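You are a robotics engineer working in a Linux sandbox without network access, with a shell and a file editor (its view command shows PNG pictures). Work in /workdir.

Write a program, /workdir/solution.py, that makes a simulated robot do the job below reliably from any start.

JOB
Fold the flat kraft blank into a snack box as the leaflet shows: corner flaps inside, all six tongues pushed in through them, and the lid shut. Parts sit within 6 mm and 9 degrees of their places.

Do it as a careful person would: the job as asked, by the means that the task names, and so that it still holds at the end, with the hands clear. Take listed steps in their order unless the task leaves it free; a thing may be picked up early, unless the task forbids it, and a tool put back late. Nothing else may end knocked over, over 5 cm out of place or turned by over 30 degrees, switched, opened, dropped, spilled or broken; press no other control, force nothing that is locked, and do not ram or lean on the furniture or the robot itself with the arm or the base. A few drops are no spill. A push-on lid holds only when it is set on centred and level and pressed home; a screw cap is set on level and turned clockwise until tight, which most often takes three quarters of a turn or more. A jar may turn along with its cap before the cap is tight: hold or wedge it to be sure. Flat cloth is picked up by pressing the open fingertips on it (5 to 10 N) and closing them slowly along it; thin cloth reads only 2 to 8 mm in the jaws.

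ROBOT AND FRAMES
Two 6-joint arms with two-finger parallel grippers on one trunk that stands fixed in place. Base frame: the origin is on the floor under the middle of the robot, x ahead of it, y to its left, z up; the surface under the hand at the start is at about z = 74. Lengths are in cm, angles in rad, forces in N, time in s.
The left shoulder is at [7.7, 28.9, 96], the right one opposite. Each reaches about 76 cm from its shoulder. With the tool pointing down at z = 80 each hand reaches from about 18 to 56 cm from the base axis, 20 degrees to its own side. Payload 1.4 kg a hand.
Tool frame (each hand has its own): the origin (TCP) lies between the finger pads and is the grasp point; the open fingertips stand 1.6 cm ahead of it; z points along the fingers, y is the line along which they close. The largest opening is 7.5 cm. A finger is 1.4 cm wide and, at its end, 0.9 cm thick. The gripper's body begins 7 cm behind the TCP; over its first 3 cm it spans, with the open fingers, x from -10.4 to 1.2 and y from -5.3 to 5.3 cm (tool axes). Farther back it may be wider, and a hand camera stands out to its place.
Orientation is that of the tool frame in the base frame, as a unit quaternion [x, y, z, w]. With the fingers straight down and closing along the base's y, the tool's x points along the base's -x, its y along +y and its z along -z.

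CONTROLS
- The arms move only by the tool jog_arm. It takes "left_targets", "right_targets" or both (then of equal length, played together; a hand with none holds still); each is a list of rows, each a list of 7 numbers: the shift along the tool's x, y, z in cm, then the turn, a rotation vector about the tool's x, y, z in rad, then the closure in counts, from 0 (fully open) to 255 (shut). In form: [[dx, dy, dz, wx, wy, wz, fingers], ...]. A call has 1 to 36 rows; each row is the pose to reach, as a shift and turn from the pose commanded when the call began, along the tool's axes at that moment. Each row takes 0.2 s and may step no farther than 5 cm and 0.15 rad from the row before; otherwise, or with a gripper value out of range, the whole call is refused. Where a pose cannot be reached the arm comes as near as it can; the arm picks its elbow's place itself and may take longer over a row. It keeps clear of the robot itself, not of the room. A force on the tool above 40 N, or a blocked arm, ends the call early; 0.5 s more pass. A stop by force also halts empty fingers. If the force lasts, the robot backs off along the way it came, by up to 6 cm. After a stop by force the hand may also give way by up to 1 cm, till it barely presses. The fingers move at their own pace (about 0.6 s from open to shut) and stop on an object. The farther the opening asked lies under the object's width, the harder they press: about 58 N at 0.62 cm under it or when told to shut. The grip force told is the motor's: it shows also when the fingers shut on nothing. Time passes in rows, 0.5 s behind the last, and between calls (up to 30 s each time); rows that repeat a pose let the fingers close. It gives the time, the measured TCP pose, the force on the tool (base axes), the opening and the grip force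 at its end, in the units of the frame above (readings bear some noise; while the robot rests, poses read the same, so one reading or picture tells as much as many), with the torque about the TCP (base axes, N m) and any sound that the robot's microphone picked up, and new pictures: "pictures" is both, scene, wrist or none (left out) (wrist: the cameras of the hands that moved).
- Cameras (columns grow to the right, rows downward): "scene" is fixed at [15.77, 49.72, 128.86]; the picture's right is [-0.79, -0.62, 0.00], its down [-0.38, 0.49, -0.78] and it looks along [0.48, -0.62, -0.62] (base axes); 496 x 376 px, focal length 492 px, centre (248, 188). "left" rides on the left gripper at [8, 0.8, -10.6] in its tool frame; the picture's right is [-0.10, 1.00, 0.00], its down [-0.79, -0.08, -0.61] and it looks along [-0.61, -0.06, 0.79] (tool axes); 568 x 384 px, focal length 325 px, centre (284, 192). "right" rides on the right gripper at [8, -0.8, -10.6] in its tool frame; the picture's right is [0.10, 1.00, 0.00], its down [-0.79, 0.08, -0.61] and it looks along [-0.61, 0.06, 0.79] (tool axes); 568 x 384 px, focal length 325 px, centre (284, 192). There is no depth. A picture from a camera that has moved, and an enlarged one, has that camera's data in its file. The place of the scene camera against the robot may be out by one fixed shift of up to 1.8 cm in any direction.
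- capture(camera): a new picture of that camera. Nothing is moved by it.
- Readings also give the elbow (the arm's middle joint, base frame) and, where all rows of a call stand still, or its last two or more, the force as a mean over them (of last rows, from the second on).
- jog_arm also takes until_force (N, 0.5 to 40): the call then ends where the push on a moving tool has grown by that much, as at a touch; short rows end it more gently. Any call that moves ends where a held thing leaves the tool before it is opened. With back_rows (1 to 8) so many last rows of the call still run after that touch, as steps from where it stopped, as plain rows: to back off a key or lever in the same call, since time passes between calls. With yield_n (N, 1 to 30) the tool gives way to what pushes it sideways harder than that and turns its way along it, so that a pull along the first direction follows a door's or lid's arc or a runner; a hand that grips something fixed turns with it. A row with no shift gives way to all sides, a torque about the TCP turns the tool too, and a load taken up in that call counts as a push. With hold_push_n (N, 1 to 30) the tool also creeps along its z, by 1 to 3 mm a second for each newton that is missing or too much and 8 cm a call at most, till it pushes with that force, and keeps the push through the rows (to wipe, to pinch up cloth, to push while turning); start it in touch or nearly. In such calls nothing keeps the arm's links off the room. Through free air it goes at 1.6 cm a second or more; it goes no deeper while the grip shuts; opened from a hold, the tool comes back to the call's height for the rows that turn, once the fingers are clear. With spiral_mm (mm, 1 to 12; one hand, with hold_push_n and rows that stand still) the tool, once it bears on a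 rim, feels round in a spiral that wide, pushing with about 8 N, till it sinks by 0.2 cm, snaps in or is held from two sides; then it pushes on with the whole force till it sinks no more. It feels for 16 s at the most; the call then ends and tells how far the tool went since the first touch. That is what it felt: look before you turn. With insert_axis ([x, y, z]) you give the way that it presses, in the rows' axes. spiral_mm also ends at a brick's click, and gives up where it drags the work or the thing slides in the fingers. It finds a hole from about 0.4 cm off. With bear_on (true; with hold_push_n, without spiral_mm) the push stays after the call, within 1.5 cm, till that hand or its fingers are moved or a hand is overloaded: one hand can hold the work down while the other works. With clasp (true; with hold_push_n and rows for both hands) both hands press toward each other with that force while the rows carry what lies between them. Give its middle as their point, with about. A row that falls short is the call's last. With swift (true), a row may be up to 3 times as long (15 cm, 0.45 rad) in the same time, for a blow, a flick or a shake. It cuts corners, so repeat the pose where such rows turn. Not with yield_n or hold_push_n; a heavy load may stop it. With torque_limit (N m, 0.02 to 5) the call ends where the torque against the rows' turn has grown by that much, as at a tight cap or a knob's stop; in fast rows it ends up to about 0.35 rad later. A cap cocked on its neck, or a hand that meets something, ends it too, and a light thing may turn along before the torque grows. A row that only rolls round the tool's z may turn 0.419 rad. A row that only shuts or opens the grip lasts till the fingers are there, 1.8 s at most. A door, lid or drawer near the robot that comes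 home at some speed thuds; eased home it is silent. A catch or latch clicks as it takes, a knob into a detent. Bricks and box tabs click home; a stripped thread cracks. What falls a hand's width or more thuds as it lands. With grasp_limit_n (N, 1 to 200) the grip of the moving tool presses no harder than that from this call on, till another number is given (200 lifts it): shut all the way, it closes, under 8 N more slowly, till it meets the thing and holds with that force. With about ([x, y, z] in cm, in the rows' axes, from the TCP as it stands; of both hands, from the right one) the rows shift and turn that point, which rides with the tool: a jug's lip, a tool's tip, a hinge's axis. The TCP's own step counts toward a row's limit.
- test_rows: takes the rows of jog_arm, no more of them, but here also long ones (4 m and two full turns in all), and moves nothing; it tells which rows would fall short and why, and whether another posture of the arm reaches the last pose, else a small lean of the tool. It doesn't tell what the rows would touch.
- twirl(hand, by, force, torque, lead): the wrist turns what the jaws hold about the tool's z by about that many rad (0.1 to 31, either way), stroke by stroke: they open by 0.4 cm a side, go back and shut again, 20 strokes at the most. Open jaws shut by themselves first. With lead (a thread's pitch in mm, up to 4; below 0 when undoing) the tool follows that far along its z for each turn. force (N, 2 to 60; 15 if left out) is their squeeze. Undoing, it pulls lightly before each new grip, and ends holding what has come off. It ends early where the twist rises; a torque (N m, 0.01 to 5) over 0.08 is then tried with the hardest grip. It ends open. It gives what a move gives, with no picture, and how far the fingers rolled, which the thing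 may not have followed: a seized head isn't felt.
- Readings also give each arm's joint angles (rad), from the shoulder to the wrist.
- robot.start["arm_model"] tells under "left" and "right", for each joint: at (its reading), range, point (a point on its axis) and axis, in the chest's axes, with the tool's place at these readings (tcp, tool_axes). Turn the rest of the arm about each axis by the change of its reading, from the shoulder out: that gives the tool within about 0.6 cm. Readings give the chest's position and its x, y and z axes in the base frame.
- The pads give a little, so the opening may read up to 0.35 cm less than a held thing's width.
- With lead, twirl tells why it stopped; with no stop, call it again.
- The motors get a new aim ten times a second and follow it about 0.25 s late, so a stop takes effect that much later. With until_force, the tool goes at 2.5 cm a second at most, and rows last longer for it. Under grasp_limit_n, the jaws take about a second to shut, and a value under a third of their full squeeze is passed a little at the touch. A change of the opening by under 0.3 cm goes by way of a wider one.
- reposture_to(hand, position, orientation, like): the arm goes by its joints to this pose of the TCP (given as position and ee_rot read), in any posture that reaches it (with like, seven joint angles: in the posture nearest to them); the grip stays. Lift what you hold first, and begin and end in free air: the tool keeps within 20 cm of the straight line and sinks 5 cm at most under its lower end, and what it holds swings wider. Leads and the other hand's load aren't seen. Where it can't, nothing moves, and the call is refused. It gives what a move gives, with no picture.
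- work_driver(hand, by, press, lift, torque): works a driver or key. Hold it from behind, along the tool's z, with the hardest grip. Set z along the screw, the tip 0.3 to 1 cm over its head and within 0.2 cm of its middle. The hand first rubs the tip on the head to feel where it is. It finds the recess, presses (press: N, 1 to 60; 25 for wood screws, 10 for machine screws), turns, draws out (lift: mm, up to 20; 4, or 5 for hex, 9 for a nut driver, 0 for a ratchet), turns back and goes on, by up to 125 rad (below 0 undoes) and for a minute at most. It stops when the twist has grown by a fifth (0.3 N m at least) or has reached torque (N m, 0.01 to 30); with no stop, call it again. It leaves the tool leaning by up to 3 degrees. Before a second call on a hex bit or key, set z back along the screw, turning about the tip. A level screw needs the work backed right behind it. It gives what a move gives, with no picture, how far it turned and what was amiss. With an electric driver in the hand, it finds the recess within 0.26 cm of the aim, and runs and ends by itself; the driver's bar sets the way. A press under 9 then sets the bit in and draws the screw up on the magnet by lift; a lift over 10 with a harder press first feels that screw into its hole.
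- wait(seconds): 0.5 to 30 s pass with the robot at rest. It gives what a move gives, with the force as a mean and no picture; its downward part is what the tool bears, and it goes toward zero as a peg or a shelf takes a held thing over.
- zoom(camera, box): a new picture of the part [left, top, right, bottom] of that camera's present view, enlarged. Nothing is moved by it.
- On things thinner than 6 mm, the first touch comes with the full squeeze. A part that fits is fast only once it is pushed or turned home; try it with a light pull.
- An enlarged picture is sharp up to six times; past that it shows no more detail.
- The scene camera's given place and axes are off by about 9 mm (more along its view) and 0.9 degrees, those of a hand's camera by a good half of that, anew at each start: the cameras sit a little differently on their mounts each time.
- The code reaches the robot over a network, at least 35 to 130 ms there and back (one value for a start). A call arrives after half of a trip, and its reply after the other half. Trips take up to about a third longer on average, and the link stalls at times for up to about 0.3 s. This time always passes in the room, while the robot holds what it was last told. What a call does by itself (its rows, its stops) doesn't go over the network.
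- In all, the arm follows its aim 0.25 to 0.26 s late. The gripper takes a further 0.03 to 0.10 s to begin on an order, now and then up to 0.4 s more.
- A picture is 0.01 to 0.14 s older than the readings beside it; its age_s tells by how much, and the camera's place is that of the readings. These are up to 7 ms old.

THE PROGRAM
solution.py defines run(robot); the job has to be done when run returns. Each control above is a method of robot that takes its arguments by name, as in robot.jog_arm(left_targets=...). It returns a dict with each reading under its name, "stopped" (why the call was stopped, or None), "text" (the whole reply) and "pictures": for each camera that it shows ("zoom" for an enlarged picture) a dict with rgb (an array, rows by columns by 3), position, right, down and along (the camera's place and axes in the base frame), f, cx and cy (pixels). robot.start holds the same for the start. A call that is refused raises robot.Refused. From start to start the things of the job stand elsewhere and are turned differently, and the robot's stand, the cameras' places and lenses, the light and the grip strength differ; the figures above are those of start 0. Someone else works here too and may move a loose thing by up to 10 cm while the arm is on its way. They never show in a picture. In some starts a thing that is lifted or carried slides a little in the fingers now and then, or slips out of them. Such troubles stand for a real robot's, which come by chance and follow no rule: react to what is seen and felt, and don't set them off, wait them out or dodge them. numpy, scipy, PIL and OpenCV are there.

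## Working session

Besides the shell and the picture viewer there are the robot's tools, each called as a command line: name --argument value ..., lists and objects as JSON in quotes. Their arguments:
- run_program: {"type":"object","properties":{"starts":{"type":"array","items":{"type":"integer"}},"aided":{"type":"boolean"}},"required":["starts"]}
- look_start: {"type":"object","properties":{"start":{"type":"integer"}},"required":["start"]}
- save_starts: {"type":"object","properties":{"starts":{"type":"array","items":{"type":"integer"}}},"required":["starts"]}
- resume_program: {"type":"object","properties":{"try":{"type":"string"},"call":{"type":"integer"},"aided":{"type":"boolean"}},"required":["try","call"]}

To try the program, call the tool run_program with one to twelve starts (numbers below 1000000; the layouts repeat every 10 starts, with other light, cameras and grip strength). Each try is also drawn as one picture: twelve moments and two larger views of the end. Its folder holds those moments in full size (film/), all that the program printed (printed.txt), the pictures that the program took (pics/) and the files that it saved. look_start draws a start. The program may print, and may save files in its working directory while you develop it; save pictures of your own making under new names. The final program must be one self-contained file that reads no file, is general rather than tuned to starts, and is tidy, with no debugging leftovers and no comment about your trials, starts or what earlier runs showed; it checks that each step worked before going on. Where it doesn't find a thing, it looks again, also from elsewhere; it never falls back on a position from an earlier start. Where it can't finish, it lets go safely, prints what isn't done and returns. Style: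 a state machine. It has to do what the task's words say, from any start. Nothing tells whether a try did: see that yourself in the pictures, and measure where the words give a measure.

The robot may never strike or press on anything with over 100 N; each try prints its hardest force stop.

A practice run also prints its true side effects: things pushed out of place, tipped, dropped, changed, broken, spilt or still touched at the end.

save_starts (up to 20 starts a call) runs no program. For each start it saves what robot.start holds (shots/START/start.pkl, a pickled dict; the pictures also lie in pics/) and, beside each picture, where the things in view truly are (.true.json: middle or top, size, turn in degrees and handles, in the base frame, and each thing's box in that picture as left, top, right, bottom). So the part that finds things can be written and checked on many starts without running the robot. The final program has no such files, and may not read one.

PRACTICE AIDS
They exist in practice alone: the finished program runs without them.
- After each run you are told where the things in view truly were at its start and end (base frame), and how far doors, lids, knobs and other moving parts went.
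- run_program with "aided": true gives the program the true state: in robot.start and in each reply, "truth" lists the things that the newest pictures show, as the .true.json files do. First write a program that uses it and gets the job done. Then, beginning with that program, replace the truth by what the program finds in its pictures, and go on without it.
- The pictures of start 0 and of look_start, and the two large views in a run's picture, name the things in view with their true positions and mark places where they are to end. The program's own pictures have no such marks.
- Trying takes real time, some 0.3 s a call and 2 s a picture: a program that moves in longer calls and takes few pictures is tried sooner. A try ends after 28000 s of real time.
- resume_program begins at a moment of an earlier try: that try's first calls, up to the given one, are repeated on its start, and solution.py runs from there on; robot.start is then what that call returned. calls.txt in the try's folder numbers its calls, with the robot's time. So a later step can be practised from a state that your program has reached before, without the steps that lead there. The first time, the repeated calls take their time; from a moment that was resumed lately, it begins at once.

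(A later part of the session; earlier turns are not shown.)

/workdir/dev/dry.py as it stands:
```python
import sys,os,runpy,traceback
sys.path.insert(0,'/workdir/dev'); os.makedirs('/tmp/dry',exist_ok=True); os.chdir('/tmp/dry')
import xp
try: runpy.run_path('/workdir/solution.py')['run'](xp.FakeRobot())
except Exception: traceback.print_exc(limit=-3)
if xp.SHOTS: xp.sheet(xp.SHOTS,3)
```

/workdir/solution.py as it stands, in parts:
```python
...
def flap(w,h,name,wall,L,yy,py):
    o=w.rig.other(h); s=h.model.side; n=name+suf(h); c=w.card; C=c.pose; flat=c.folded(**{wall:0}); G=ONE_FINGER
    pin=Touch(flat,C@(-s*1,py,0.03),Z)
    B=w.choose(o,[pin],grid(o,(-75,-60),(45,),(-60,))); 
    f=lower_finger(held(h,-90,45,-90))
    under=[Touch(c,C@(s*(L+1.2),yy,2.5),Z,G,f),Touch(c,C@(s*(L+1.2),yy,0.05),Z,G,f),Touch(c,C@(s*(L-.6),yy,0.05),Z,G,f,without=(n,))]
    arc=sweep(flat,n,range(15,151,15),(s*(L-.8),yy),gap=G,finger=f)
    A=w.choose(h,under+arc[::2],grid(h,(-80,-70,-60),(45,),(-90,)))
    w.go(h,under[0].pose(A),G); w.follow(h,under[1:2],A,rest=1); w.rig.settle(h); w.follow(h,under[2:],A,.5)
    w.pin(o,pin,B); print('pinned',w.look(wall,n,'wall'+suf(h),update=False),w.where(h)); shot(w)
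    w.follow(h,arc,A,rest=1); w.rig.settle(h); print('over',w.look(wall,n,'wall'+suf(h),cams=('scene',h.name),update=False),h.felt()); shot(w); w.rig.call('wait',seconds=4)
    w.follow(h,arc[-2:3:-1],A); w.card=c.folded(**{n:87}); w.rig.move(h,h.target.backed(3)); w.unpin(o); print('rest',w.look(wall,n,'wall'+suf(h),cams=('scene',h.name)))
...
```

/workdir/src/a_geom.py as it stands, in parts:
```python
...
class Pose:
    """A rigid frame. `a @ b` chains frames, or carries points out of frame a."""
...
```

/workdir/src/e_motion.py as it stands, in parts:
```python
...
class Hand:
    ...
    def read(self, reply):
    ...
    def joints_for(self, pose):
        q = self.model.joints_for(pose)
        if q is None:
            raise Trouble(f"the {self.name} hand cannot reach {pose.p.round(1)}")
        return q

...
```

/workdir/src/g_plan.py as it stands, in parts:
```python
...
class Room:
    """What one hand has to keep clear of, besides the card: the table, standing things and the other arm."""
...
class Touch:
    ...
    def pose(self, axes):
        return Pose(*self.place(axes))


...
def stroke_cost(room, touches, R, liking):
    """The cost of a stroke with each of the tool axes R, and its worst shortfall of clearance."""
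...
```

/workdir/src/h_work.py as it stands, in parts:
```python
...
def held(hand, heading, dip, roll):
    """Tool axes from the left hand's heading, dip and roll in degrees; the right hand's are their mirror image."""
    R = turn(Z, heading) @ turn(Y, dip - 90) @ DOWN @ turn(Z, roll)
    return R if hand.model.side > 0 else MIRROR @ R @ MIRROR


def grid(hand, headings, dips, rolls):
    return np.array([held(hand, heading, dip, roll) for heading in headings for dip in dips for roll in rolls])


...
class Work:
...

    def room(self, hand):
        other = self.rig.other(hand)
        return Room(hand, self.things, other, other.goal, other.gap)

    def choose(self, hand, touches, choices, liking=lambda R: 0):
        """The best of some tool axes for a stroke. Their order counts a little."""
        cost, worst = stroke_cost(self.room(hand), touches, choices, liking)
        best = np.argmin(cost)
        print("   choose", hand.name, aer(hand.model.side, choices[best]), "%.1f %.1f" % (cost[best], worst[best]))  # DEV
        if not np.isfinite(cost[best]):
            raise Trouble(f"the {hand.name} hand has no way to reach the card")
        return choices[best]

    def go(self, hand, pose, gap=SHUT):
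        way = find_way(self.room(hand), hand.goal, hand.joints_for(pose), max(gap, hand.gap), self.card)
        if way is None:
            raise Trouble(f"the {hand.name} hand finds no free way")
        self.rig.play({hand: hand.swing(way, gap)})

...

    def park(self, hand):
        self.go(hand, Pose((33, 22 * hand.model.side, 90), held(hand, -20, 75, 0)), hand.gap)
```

View /tmp/v.png

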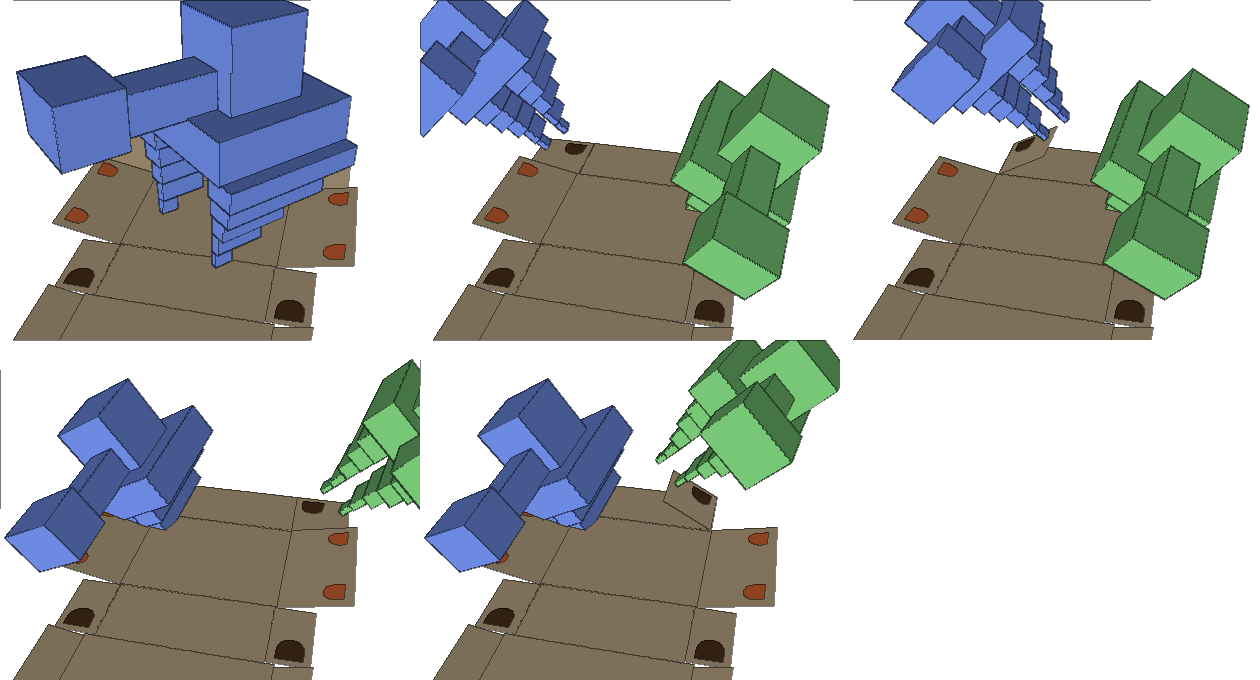

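```bash
cd /workdir; python3 - <<'E'
s=open('src/h_work.py').read()
s=s.replace('''    def room(self, hand):
        other = self.rig.other(hand)
        return Room(hand, self.things, other, other.goal, other.gap)
''','''    def room(self, hand, beside=None):
        """What the hand has to keep clear of, with the other hand where it is, or at a pose and opening."""
        other = self.rig.other(hand)
        q, gap = (other.goal, other.gap) if beside is None else (other.joints_for(beside[0]), beside[1])
        return Room(hand, self.things, other, q, gap)
''')
s=s.replace('''    def choose(self, hand, touches, choices, liking=lambda R: 0):
        """The best of some tool axes for a stroke. Their order counts a little."""
        cost, worst = stroke_cost(self.room(hand), touches, choices, liking)''','''    def choose(self, hand, touches, choices, liking=lambda R: 0, beside=None):
        """The best of some tool axes for a stroke."""
        cost, worst = stroke_cost(self.room(hand, beside), touches, choices, liking)''')
open('src/h_work.py','w').write(s)
s=open('solution.py').read()
s=s.replace("    B=w.choose(o,[pin],grid(o,(-75,-60),(45,),(-60,))); \n","")
s=s.replace("    A=w.choose(h,under+arc[::2],grid(h,(-80,-70,-60),(45,),(-90,)))\n","    A=w.choose(h,under+arc[::2],grid(h,(-80,-70,-60),(45,),(-90,)),beside=(w.parked(o),0))\n    B=w.choose(o,[pin],grid(o,range(-90,1,15),(45,55,65),range(-120,121,30)),beside=(arc[-1].pose(A),G))\n")
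open('solution.py','w').write(s)
s=open('src/h_work.py').read()
s=s.replace('''    def park(self, hand):
        self.go(hand, Pose((33, 22 * hand.model.side, 90), held(hand, -20, 75, 0)), hand.gap)''','''    def parked(self, hand):
        return Pose((33, 24 * hand.model.side, 90), held(hand, -20, 75, 0))

    def park(self, hand):
        self.go(hand, self.parked(hand), hand.gap)''')
open('src/h_work.py','w').write(s)
E
time python3 dev/dry.py
```

```text
 [43.88 -3.71 74.05]
   choose left (0, 90, 135) -2.3 -0.9
dragged 
SNAP dry call 82 
   choose left (-80, 45, -90) -0.0 -0.0
   choose right (-60, 65, -60) -0.2 -0.8
pinned front=? frontflapR=? wallR=? [ 10.54 -10.47   1.24]
over front=? frontflapR=? wallR=? [-0.12  0.11  0.11]
rest front=? frontflapR=? wallR=?
   choose right (-80, 45, -90) -0.0 -0.0
   choose left (-15, 55, -30) -0.2 -0.7
pinned front=? frontflapL=? wallL=? [-10.54 -10.48   1.25]
over front=? frontflapL=? wallL=? [-0.11 -0.1   0.11]
rest front=? frontflapL=? wallL=?
SNAP dry call 120 
real	0m10.088s
user	0m9.869s
sys	0m0.277s
```

```bash
cd /workdir; ls; ls src dev runs | head -80; wc -l src/*.py dev/*.py; cat solution.py
```

```text
dev
pics
runs
shots
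solution.py
src
start0
dev:
__pycache__
an_cal.py
an_err.py
an_tip.py
clear_data.pkl
clear_samples.pkl
clearlib.py
des.py
devkit.py
dry.py
exp_latch.py
fit0.py
fit_clear.py
fit_clear2.py
gen_clear.py
kin.py
model.py
mont.py
rob.py
top.py
viz.py
xp.py

runs:
002_start1
003_start0
004_start0
005_start2
006_start2
007_start2
007_start7
008_start0
008_start7
008_start9
009_start7
010_start7
011_start7
012_start7
013_start7
014_start7
015_start7
016_start7
017_start7
018_start7
019_start7
020_start7
021_start7
022_start7
023_start7
024_start2
025_start7
026_start7

src:
__pycache__
a_geom.py
b_arm.py
c_card.py
d_vision.py
e_motion.py
f_calib.py
g_plan.py
h_work.py
   81 src/a_geom.py
  104 src/b_arm.py
  136 src/c_card.py
  152 src/d_vision.py
  162 src/e_motion.py
   70 src/f_calib.py
  251 src/g_plan.py
   75 src/h_work.py
   19 dev/an_cal.py
   39 dev/an_err.py
   36 dev/an_tip.py
   21 dev/clearlib.py
   18 dev/des.py
   51 dev/devkit.py
    6 dev/dry.py
   41 dev/exp_latch.py
   78 dev/fit0.py
   26 dev/fit_clear.py
   30 dev/fit_clear2.py
   31 dev/gen_clear.py
   35 dev/kin.py
   82 dev/model.py
   14 dev/mont.py
   79 dev/rob.py
   16 dev/top.py
   38 dev/viz.py
   86 dev/xp.py
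 1777 total
import sys
sys.path.insert(0,'/workdir/dev')
from xp import *
def drag(w,h,goal):
    c=w.card; P0=c.pose; d=rotvec(goal.R@P0.R.T)[2]; st=[]
    for t in np.linspace(0,1,19):
        P=Pose(P0.p+min(1,1.8*t)*(goal.p-P0.p),rot(Z*d*t)@P0.R); st.append(Touch(c.moved(P),P@(0,7,.03),Z,OPEN,ride=rot(Z*d*t)))
    A=w.choose(h,st[::3],grid(h,range(-180,180,15),(90,80,70,60),(0,180)),lambda R:2*R[:,2,2])
    w.pin(h,st[0],A,4); w.follow(h,st,A,step=1.2,rest=1); print('dragged',w.look()); w.unpin(h)
def flap(w,h,name,wall,L,yy,py):
    o=w.rig.other(h); s=h.model.side; n=name+suf(h); c=w.card; C=c.pose; flat=c.folded(**{wall:0}); G=ONE_FINGER
    pin=Touch(flat,C@(-s*1,py,0.03),Z)
    f=lower_finger(held(h,-90,45,-90))
    under=[Touch(c,C@(s*(L+1.2),yy,2.5),Z,G,f),Touch(c,C@(s*(L+1.2),yy,0.05),Z,G,f),Touch(c,C@(s*(L-.6),yy,0.05),Z,G,f,without=(n,))]
    arc=sweep(flat,n,range(15,151,15),(s*(L-.8),yy),gap=G,finger=f)
    A=w.choose(h,under+arc[::2],grid(h,(-80,-70,-60),(45,),(-90,)),beside=(w.parked(o),0))
    B=w.choose(o,[pin],grid(o,range(-90,1,15),(45,55,65),range(-120,121,30)),beside=(arc[-1].pose(A),G))
    w.go(h,under[0].pose(A),G); w.follow(h,under[1:2],A,rest=1); w.rig.settle(h); w.follow(h,under[2:],A,.5)
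    w.pin(o,pin,B); print('pinned',w.look(wall,n,'wall'+suf(h),update=False),w.where(h)); shot(w)
    w.follow(h,arc,A,rest=1); w.rig.settle(h); print('over',w.look(wall,n,'wall'+suf(h),cams=('scene',h.name),update=False),h.felt()); shot(w); w.rig.call('wait',seconds=4)
    w.follow(h,arc[-2:3:-1],A); w.card=c.folded(**{n:87}); w.rig.move(h,h.target.backed(3)); w.unpin(o); print('rest',w.look(wall,n,'wall'+suf(h),cams=('scene',h.name)))
def run(robot):
    o=start('008_start7',70,robot); rig=o['rig']; L,R=rig.hands
    w=W_(rig,o['cal'].card,collar(43.5,-30)); print(w.look(),w.card.pose.p); off=w.card.pose.p[:2]-(44.6,-4.2)
    w.park(R); drag(w,L,Pose((43,0,74.03),turn(Z,90))); w.look(); w.adopt(off); shot(w)
    w.go(L,Pose((44,12,88),held(L,-45,70,0))); w.go(R,Pose((44,-12,88),held(R,-45,70,0))); w.locate([L,R],2); w.off=off
    snap(dict(rig=rig,w=w),rig)
    for h in (L,R): flap(w,h,'frontflap','front',12.27,-10.3,-8.5); w.locate([L,R])
    snap(dict(rig=rig,w=w),rig)
```

```bash
cd /workdir; cat src/a_geom.py src/b_arm.py src/c_card.py
```

```text
import cv2
import numpy as np
from scipy.ndimage import gaussian_filter1d, maximum_filter1d
from scipy.sparse.csgraph import dijkstra
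from scipy.spatial.transform import Rotation

# ---------------------------------------------------------------- geometry

X, Y, Z = np.eye(3)
TABLE = 74.0


def vec(*parts):
    return np.array(parts, float)


def unit(v):
    v = np.asarray(v, float)
    return v / np.linalg.norm(v)


def skew(v):
    return np.array([[0, -v[2], v[1]], [v[2], 0, -v[0]], [-v[1], v[0], 0.0]])


def rot(v):
    """The rotation matrix of a rotation vector."""
    angle = np.linalg.norm(v)
    if angle < 1e-12:
        return np.eye(3)
    k = skew(np.asarray(v) / angle)
    return np.eye(3) + np.sin(angle) * k + (1 - np.cos(angle)) * k @ k


def rotvec(matrix):
    return Rotation.from_matrix(matrix).as_rotvec()


def turn(axis, degrees):
    return rot(unit(axis) * np.radians(degrees))


class Pose:
    """A rigid frame. `a @ b` chains frames, or carries points out of frame a."""

    def __init__(self, p=(0, 0, 0), R=np.eye(3)):
        self.p, self.R = np.array(p, float), np.array(R, float)

    def __matmul__(self, other):
        if isinstance(other, Pose):
            return Pose(self.p + self.R @ other.p, self.R @ other.R)
        return np.asarray(other, float) @ self.R.T + self.p

    def inv(self):
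        return Pose(-self.R.T @ self.p, self.R.T)

    def shifted(self, by):
        return Pose(self.p + by, self.R)

    def backed(self, distance):
        return self.shifted(-distance * self.R[:, 2])

    def toward(self, other, share):
        return Pose(self.p + share * (other.p - self.p), self.R @ rot(share * rotvec(self.R.T @ other.R)))

    def gap(self, other):
        return np.linalg.norm(other.p - self.p), np.linalg.norm(rotvec(self.R.T @ other.R))


def hinge(point, axis, degrees):
    R = turn(axis, degrees)
    return Pose(point - R @ point, R)


def aim(z, x=None, y=None):
    """Tool axes with the fingers along z, and x or y as near as can be to the one given."""
    z = unit(z)
    if x is None:
        x = np.cross(y, z)
    x = unit(x - z * np.dot(x, z))
    return np.c_[x, np.cross(z, x), z]
from a_geom import *  # DEV

# ---------------------------------------------------------------- arm model

TIP = 1.6  # Hand poses in this program are those of the fingertips, this far ahead of the TCP.
JOINT_LOW = vec(-2.583, -1.536, 0.035, -1.536, 0.035, -2.059)
JOINT_HIGH = vec(3.019, 2.059, 3.054, 1.536, 3.107, 2.059)
JOINT_SQUARE = vec(0, 0, np.pi / 2, np.pi / 2, np.pi / 2, 0)
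UPPER_ARM, FOREARM, FOREARM_RISE, WRIST_DROP = 26.4, 24.5, 6.0, 7.4
WRIST_IN_HAND = vec(-4.4, 0, -16.625 - TIP)
LINK_MASS = vec(0, 1.47, 0.98, 0.47, 0.4, 0.6)
DOWN = np.diag([-1.0, 1, -1])

# What is calibrated: joint zeros, shift and turn of the arm's foot, sag per N m, shift and turn of the camera.
ZEROS, FOOT, SAG, MOUNT = slice(0, 6), slice(6, 12), slice(12, 16), slice(16, 22)
CAL_MEAN = np.r_[np.zeros(12), np.radians([0.05, 0.05, 0.5, 0.3]), np.zeros(6)]
CAL_SPREAD = np.r_[np.radians([1.5, 1.5, 1.5, 3, 3, 3]), 1, 1, 0.7, np.radians([0.6, 0.8, 0.5]),
                   np.radians([0.1, 0.15, 0.3, 0.3]), 0.4, 0.4, 0.7, np.radians([0.7, 0.7, 0.7])]


class ArmModel:
    """Kinematics of one arm, both as its motors read and, after calibration, as it truly is."""

    def __init__(self, side):
        self.side = side
        y = 30.0 * side
        self.points = np.array([[6, y, 91.9], [8, y, 96], [8, y, 122.4],
                                [32.5, y, 128.4], [36.45, y, 121], [32.5, y, 117.5]])
        self.axes = np.array([-side * Z, Y, Y, Y, side * X, side * Z])
        self.square = Pose((28.1, y, 104.375 - TIP), DOWN)
        self.cal = CAL_MEAN.copy()
        self.mount = Pose()

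    def forward(self, q):
        """The hand's pose, and each joint's point and axis."""
        R, t, points, axes = np.eye(3), np.zeros(3), [], []
        for point, axis, angle in zip(self.points, self.axes, q - JOINT_SQUARE):
            points.append(R @ point + t)
            axes.append(R @ axis)
            step = rot(axis * angle)
            R, t = R @ step, t + R @ (point - step @ point)
        return Pose(t, R) @ self.square, np.array(points), np.array(axes)

    def inverse(self, p, R):
        """Joint angles for hand places p and axes R, one or many. They are NaN beyond the arm's length."""
        wrist = p + R @ WRIST_IN_HAND - vec(6, 30 * self.side, 96)
        swing = np.arctan2(wrist[..., 1], wrist[..., 0])
        c, s = np.cos(swing)[..., None], np.sin(swing)[..., None]
        ahead, aside, above = c * R[..., 0, :] + s * R[..., 1, :], c * R[..., 1, :] - s * R[..., 0, :], R[..., 2, :]
        pitch, yaw = np.arctan2(-ahead[..., 2], -above[..., 2]), np.arcsin(np.clip(aside[..., 2], -1, 1))
        lead = np.cos(pitch)[..., None] * ahead - np.sin(pitch)[..., None] * above
        out = np.hypot(wrist[..., 0], wrist[..., 1]) - 2 + WRIST_DROP * np.sin(pitch)
        up = wrist[..., 2] + WRIST_DROP * np.cos(pitch)
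        fore, span = np.hypot(FOREARM, FOREARM_RISE), np.hypot(out, up)
        with np.errstate(invalid="ignore"):
            elbow = np.arccos((UPPER_ARM ** 2 + fore ** 2 - span ** 2) / (2 * UPPER_ARM * fore))
            shoulder = np.arctan2(out, up) - np.arcsin(fore * np.sin(elbow) / span)
        bend = np.pi / 2 - elbow + np.arctan2(FOREARM_RISE, FOREARM)
        roll = np.arctan2(-lead[..., 1], -lead[..., 0])
        return JOINT_SQUARE + np.stack([-self.side * swing, shoulder, bend, pitch - shoulder - bend,
                                        self.side * yaw, self.side * roll], -1)

    def load(self, q):
        """Gravity's torque on joints 2 to 5."""
        pose, points, axes = self.forward(q)
        centres = np.array([points[0], (points[1] + points[2]) / 2, (points[2] + points[3]) / 2,
                            points[4], points[5], pose @ (-4, 0, -10.6)])
        return np.array([-0.0981 * np.cross(LINK_MASS[j:] @ (centres[j:] - points[j]), Z) @ axes[j]
                         for j in range(1, 5)])

    def slack(self, q):
        return self.cal[ZEROS] + np.r_[0, self.cal[SAG] * (self.load(q) - vec(10.5, 4.8, 0, 0)), 0]

    def foot(self):
        R = rot(self.cal[FOOT][3:])
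        return Pose(self.points[0] - R @ self.points[0] + self.cal[FOOT][:3], R)

    def true_pose(self, q):
        return self.foot() @ self.forward(q + self.slack(q))[0]

    def joints_for(self, pose, margin=0.03):
        """The motor angles that truly bring the hand to a pose, or None."""
        pose = self.foot().inv() @ pose
        q = self.inverse(pose.p, pose.R)
        if np.isnan(q).any():
            return None
        q = q - self.slack(q - self.cal[ZEROS])
        return q if np.all(q > JOINT_LOW + margin) and np.all(q < JOINT_HIGH - margin) else None

    def camera_in_hand(self):
        return Pose(self.mount.p + self.cal[MOUNT][:3], rot(self.cal[MOUNT][3:]) @ self.mount.R)

    def camera(self, q):
        return self.true_pose(q) @ self.camera_in_hand()

    def camera_slopes(self, q):
        """How the camera shifts and turns, in base axes, with each calibrated number."""
        hand, points, axes = self.forward(q + self.slack(q))
        eye = hand @ self.camera_in_hand().p
        joints = np.r_[np.cross(axes, eye - points).T, axes.T]
        none = np.zeros((3, 3))
        foot = np.block([[np.eye(3), -skew(eye - self.points[0])], [none, np.eye(3)]])
        sag = joints[:, 1:5] * (self.load(q) - vec(10.5, 4.8, 0, 0))
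        return np.c_[joints, foot, sag, np.block([[hand.R, none], [none, hand.R]])]
from b_arm import *  # DEV

# ---------------------------------------------------------------- the card

# The blank's plan, in cm: the origin is the middle of the floor, x runs to the right wall, y to the lid.
# Each part has its parent, a point of its crease, the way it lies from there and its rectangle.
PARTS = {
    "floor": (None, (0, 0), (0, 0), (-6.9, 6.9, -5.7, 5.7)),
    "front": ("floor", (0, -5.7), (0, -1), (-6.77, 6.77, -12.0, -5.7)),
    "back": ("floor", (0, 5.7), (0, 1), (-6.77, 6.77, 5.7, 12.1)),
    "lid": ("back", (0, 12.1), (0, 1), (-7.53, 7.53, 12.1, 23.9)),
    "lip": ("lid", (0, 23.9), (0, 1), (-7.38, 7.38, 23.9, 26.8)),
}
SIDES = {"L": -1, "R": 1}
HOLES, TONGUES = {}, {}


def d_shape(middle, way, width, length):
    """The outline of a hole or tongue, from the middle of its straight side."""
    middle, way, radius = vec(*middle), vec(*way), width / 2
    across = vec(way[1], -way[0]) * radius
    arc = [middle + way * (length - radius + radius * np.sin(a)) + across * np.cos(a)
           for a in np.linspace(0, np.pi, 9)]
    return np.array([middle + across] + arc + [middle - across])


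def add_side(n, s):
    for name, parent, near, far, low, high in (
            ("wall", "floor", 6.9, 13.2, -5.7, 5.7), ("frontflap", "front", 6.77, 12.27, -11.9, -5.85),
            ("backflap", "back", 6.77, 10.17, 5.85, 11.9), ("skirt", "lid", 7.53, 10.43, 12.4, 23.88),
            ("lidflap", "lip", 7.38, 11.0, 24.02, 26.77)):
        PARTS[name + n] = (parent, (s * near, (low + high) / 2), (s, 0), (*sorted((s * near, s * far)), low, high))
    for name, parent, x, y, width, length in (
            ("fronttongue", "wall", 12.37, -3.9, 1.84, 1.71), ("backtongue", "wall", 12.37, 3.9, 1.84, 1.71),
            ("lidtongue", "skirt", 9.86, 21.72, 1.46, 1.35)):
        PARTS[name + n] = (parent + n, (s * x, y), (-s, 0), None)
        TONGUES[name + n] = d_shape((s * x, y), (-s, 0), width, length)
    HOLES["frontflap" + n] = d_shape((s * 8.57, -11.39), (0, 1), 2.1, 2.04)
    HOLES["backflap" + n] = d_shape((s * 8.57, 11.39), (0, -1), 2.1, 2.04)
    HOLES["lidflap" + n] = d_shape((s * 9.54, 26.37), (0, -1), 1.7, 1.65)


for side_name, side_sign in SIDES.items():
    add_side(side_name, side_sign)
NAMES = list(PARTS)
PANELS = [name for name in NAMES if PARTS[name][3]]
AS_CUT = dict.fromkeys(NAMES, 0.0) | dict.fromkeys(("front", "wallL", "wallR", "skirtL", "skirtR", "lip"), 12.0)


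def creases_to(name):
    return [name] + creases_to(PARTS[name][0]) if PARTS[name][0] else []


MOVED_BY = np.array([[crease in creases_to(name) for crease in NAMES] for name in NAMES], float)


class Card:
    """The card's state: the pose of its floor and the angle of every crease, in degrees."""

    def __init__(self, pose, angles):
        self.pose, self.angles = pose, dict(angles)
        self.frames, self.creases = {"floor": pose}, {"floor": (pose.p, np.zeros(3))}
        for name in NAMES[1:]:
            parent, point, way, _ = PARTS[name]
            point, axis, frame = vec(*point, 0), vec(way[1], -way[0], 0), self.frames[parent]
            self.frames[name] = frame @ hinge(point, axis, angles[name])
            self.creases[name] = (frame @ point, frame.R @ axis)

    def folded(self, **angles):
        return Card(self.pose, self.angles | angles)

    def moved(self, pose):
        return Card(pose, self.angles)

    def corners(self, name):
        x0, x1, y0, y1 = PARTS[name][3]
        return self.frames[name] @ [(x0, y0, 0), (x1, y0, 0), (x1, y1, 0), (x0, y1, 0)]

    def hides(self, eye, points, margin=0.12):
        """Which points lie behind a panel, seen from the eye."""
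        hidden = np.zeros(len(points), bool)
        for name in PANELS:
            x0, x1, y0, y1 = PARTS[name][3]
            back = self.frames[name].inv()
            start, ends = back @ eye, back @ points
            crossing = (start[2] * ends[:, 2] < 0) & (np.abs(ends[:, 2]) > 0.06)
            share = start[2] / np.where(crossing, start[2] - ends[:, 2], 1)
            x, y = (start[:2] + (ends[:, :2] - start[:2]) * share[:, None]).T
            hidden |= crossing & (x > x0 - margin) & (x < x1 + margin) & (y > y0 - margin) & (y < y1 + margin)
        return hidden

    def edge_points(self):
        """Points along all edges and creases, and the direction of the line at each."""
        R = np.array([self.frames[name].R for name in NAMES])[EDGE_PART]
        p = np.array([self.frames[name].p for name in NAMES])[EDGE_PART]
        return np.einsum("nij,nj->ni", R, EDGE_POINT) + p, np.einsum("nij,nj->ni", R, EDGE_WAY)


RIM, CREASE, SLIT = range(3)


def trace_edges():
    rows = []

    def line(name, a, b, kind, trim=0.0):
        a, b = vec(*a, 0), vec(*b, 0)
        length = np.linalg.norm(b - a) - 2 * trim
        count = max(1, round(length / 0.35))
        rows.extend((NAMES.index(name), kind, *(a + unit(b - a) * (trim + (k + 0.5) * length / count)), *unit(b - a))
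                    for k in range(count))

    def on_crease(name, middle, axis):
        _, point, way, _ = PARTS[name]
        return way[axis] != 0 and abs(middle[axis] - point[axis]) < 0.01

    for name in PANELS:
        x0, x1, y0, y1 = PARTS[name][3]
        ring = [(x0, y0), (x1, y0), (x1, y1), (x0, y1), (x0, y0)]
        for a, b in zip(ring, ring[1:]):
            middle, axis = (vec(*a) + b) / 2, int(a[1] == b[1])
            if on_crease(name, middle, axis):
                line(name, a, b, CREASE, 0.12)
            elif not any(PARTS[child][0] == name and on_crease(child, middle, axis) for child in PANELS):
                line(name, a, b, RIM, 0.12)
    for name, outline in HOLES.items():
        for a, b in zip(outline, np.roll(outline, 1, 0)):
            line(name, a, b, RIM)
    for name, outline in TONGUES.items():
        for a, b in zip(outline, outline[1:]):
            line(name, a, b, SLIT)
            line(PARTS[name][0], b, a, SLIT)
    rows = np.array(rows)
    return rows[:, 0].astype(int), rows[:, 1].astype(int), rows[:, 2:5], rows[:, 5:8]


EDGE_PART, EDGE_KIND, EDGE_POINT, EDGE_WAY = trace_edges()
```

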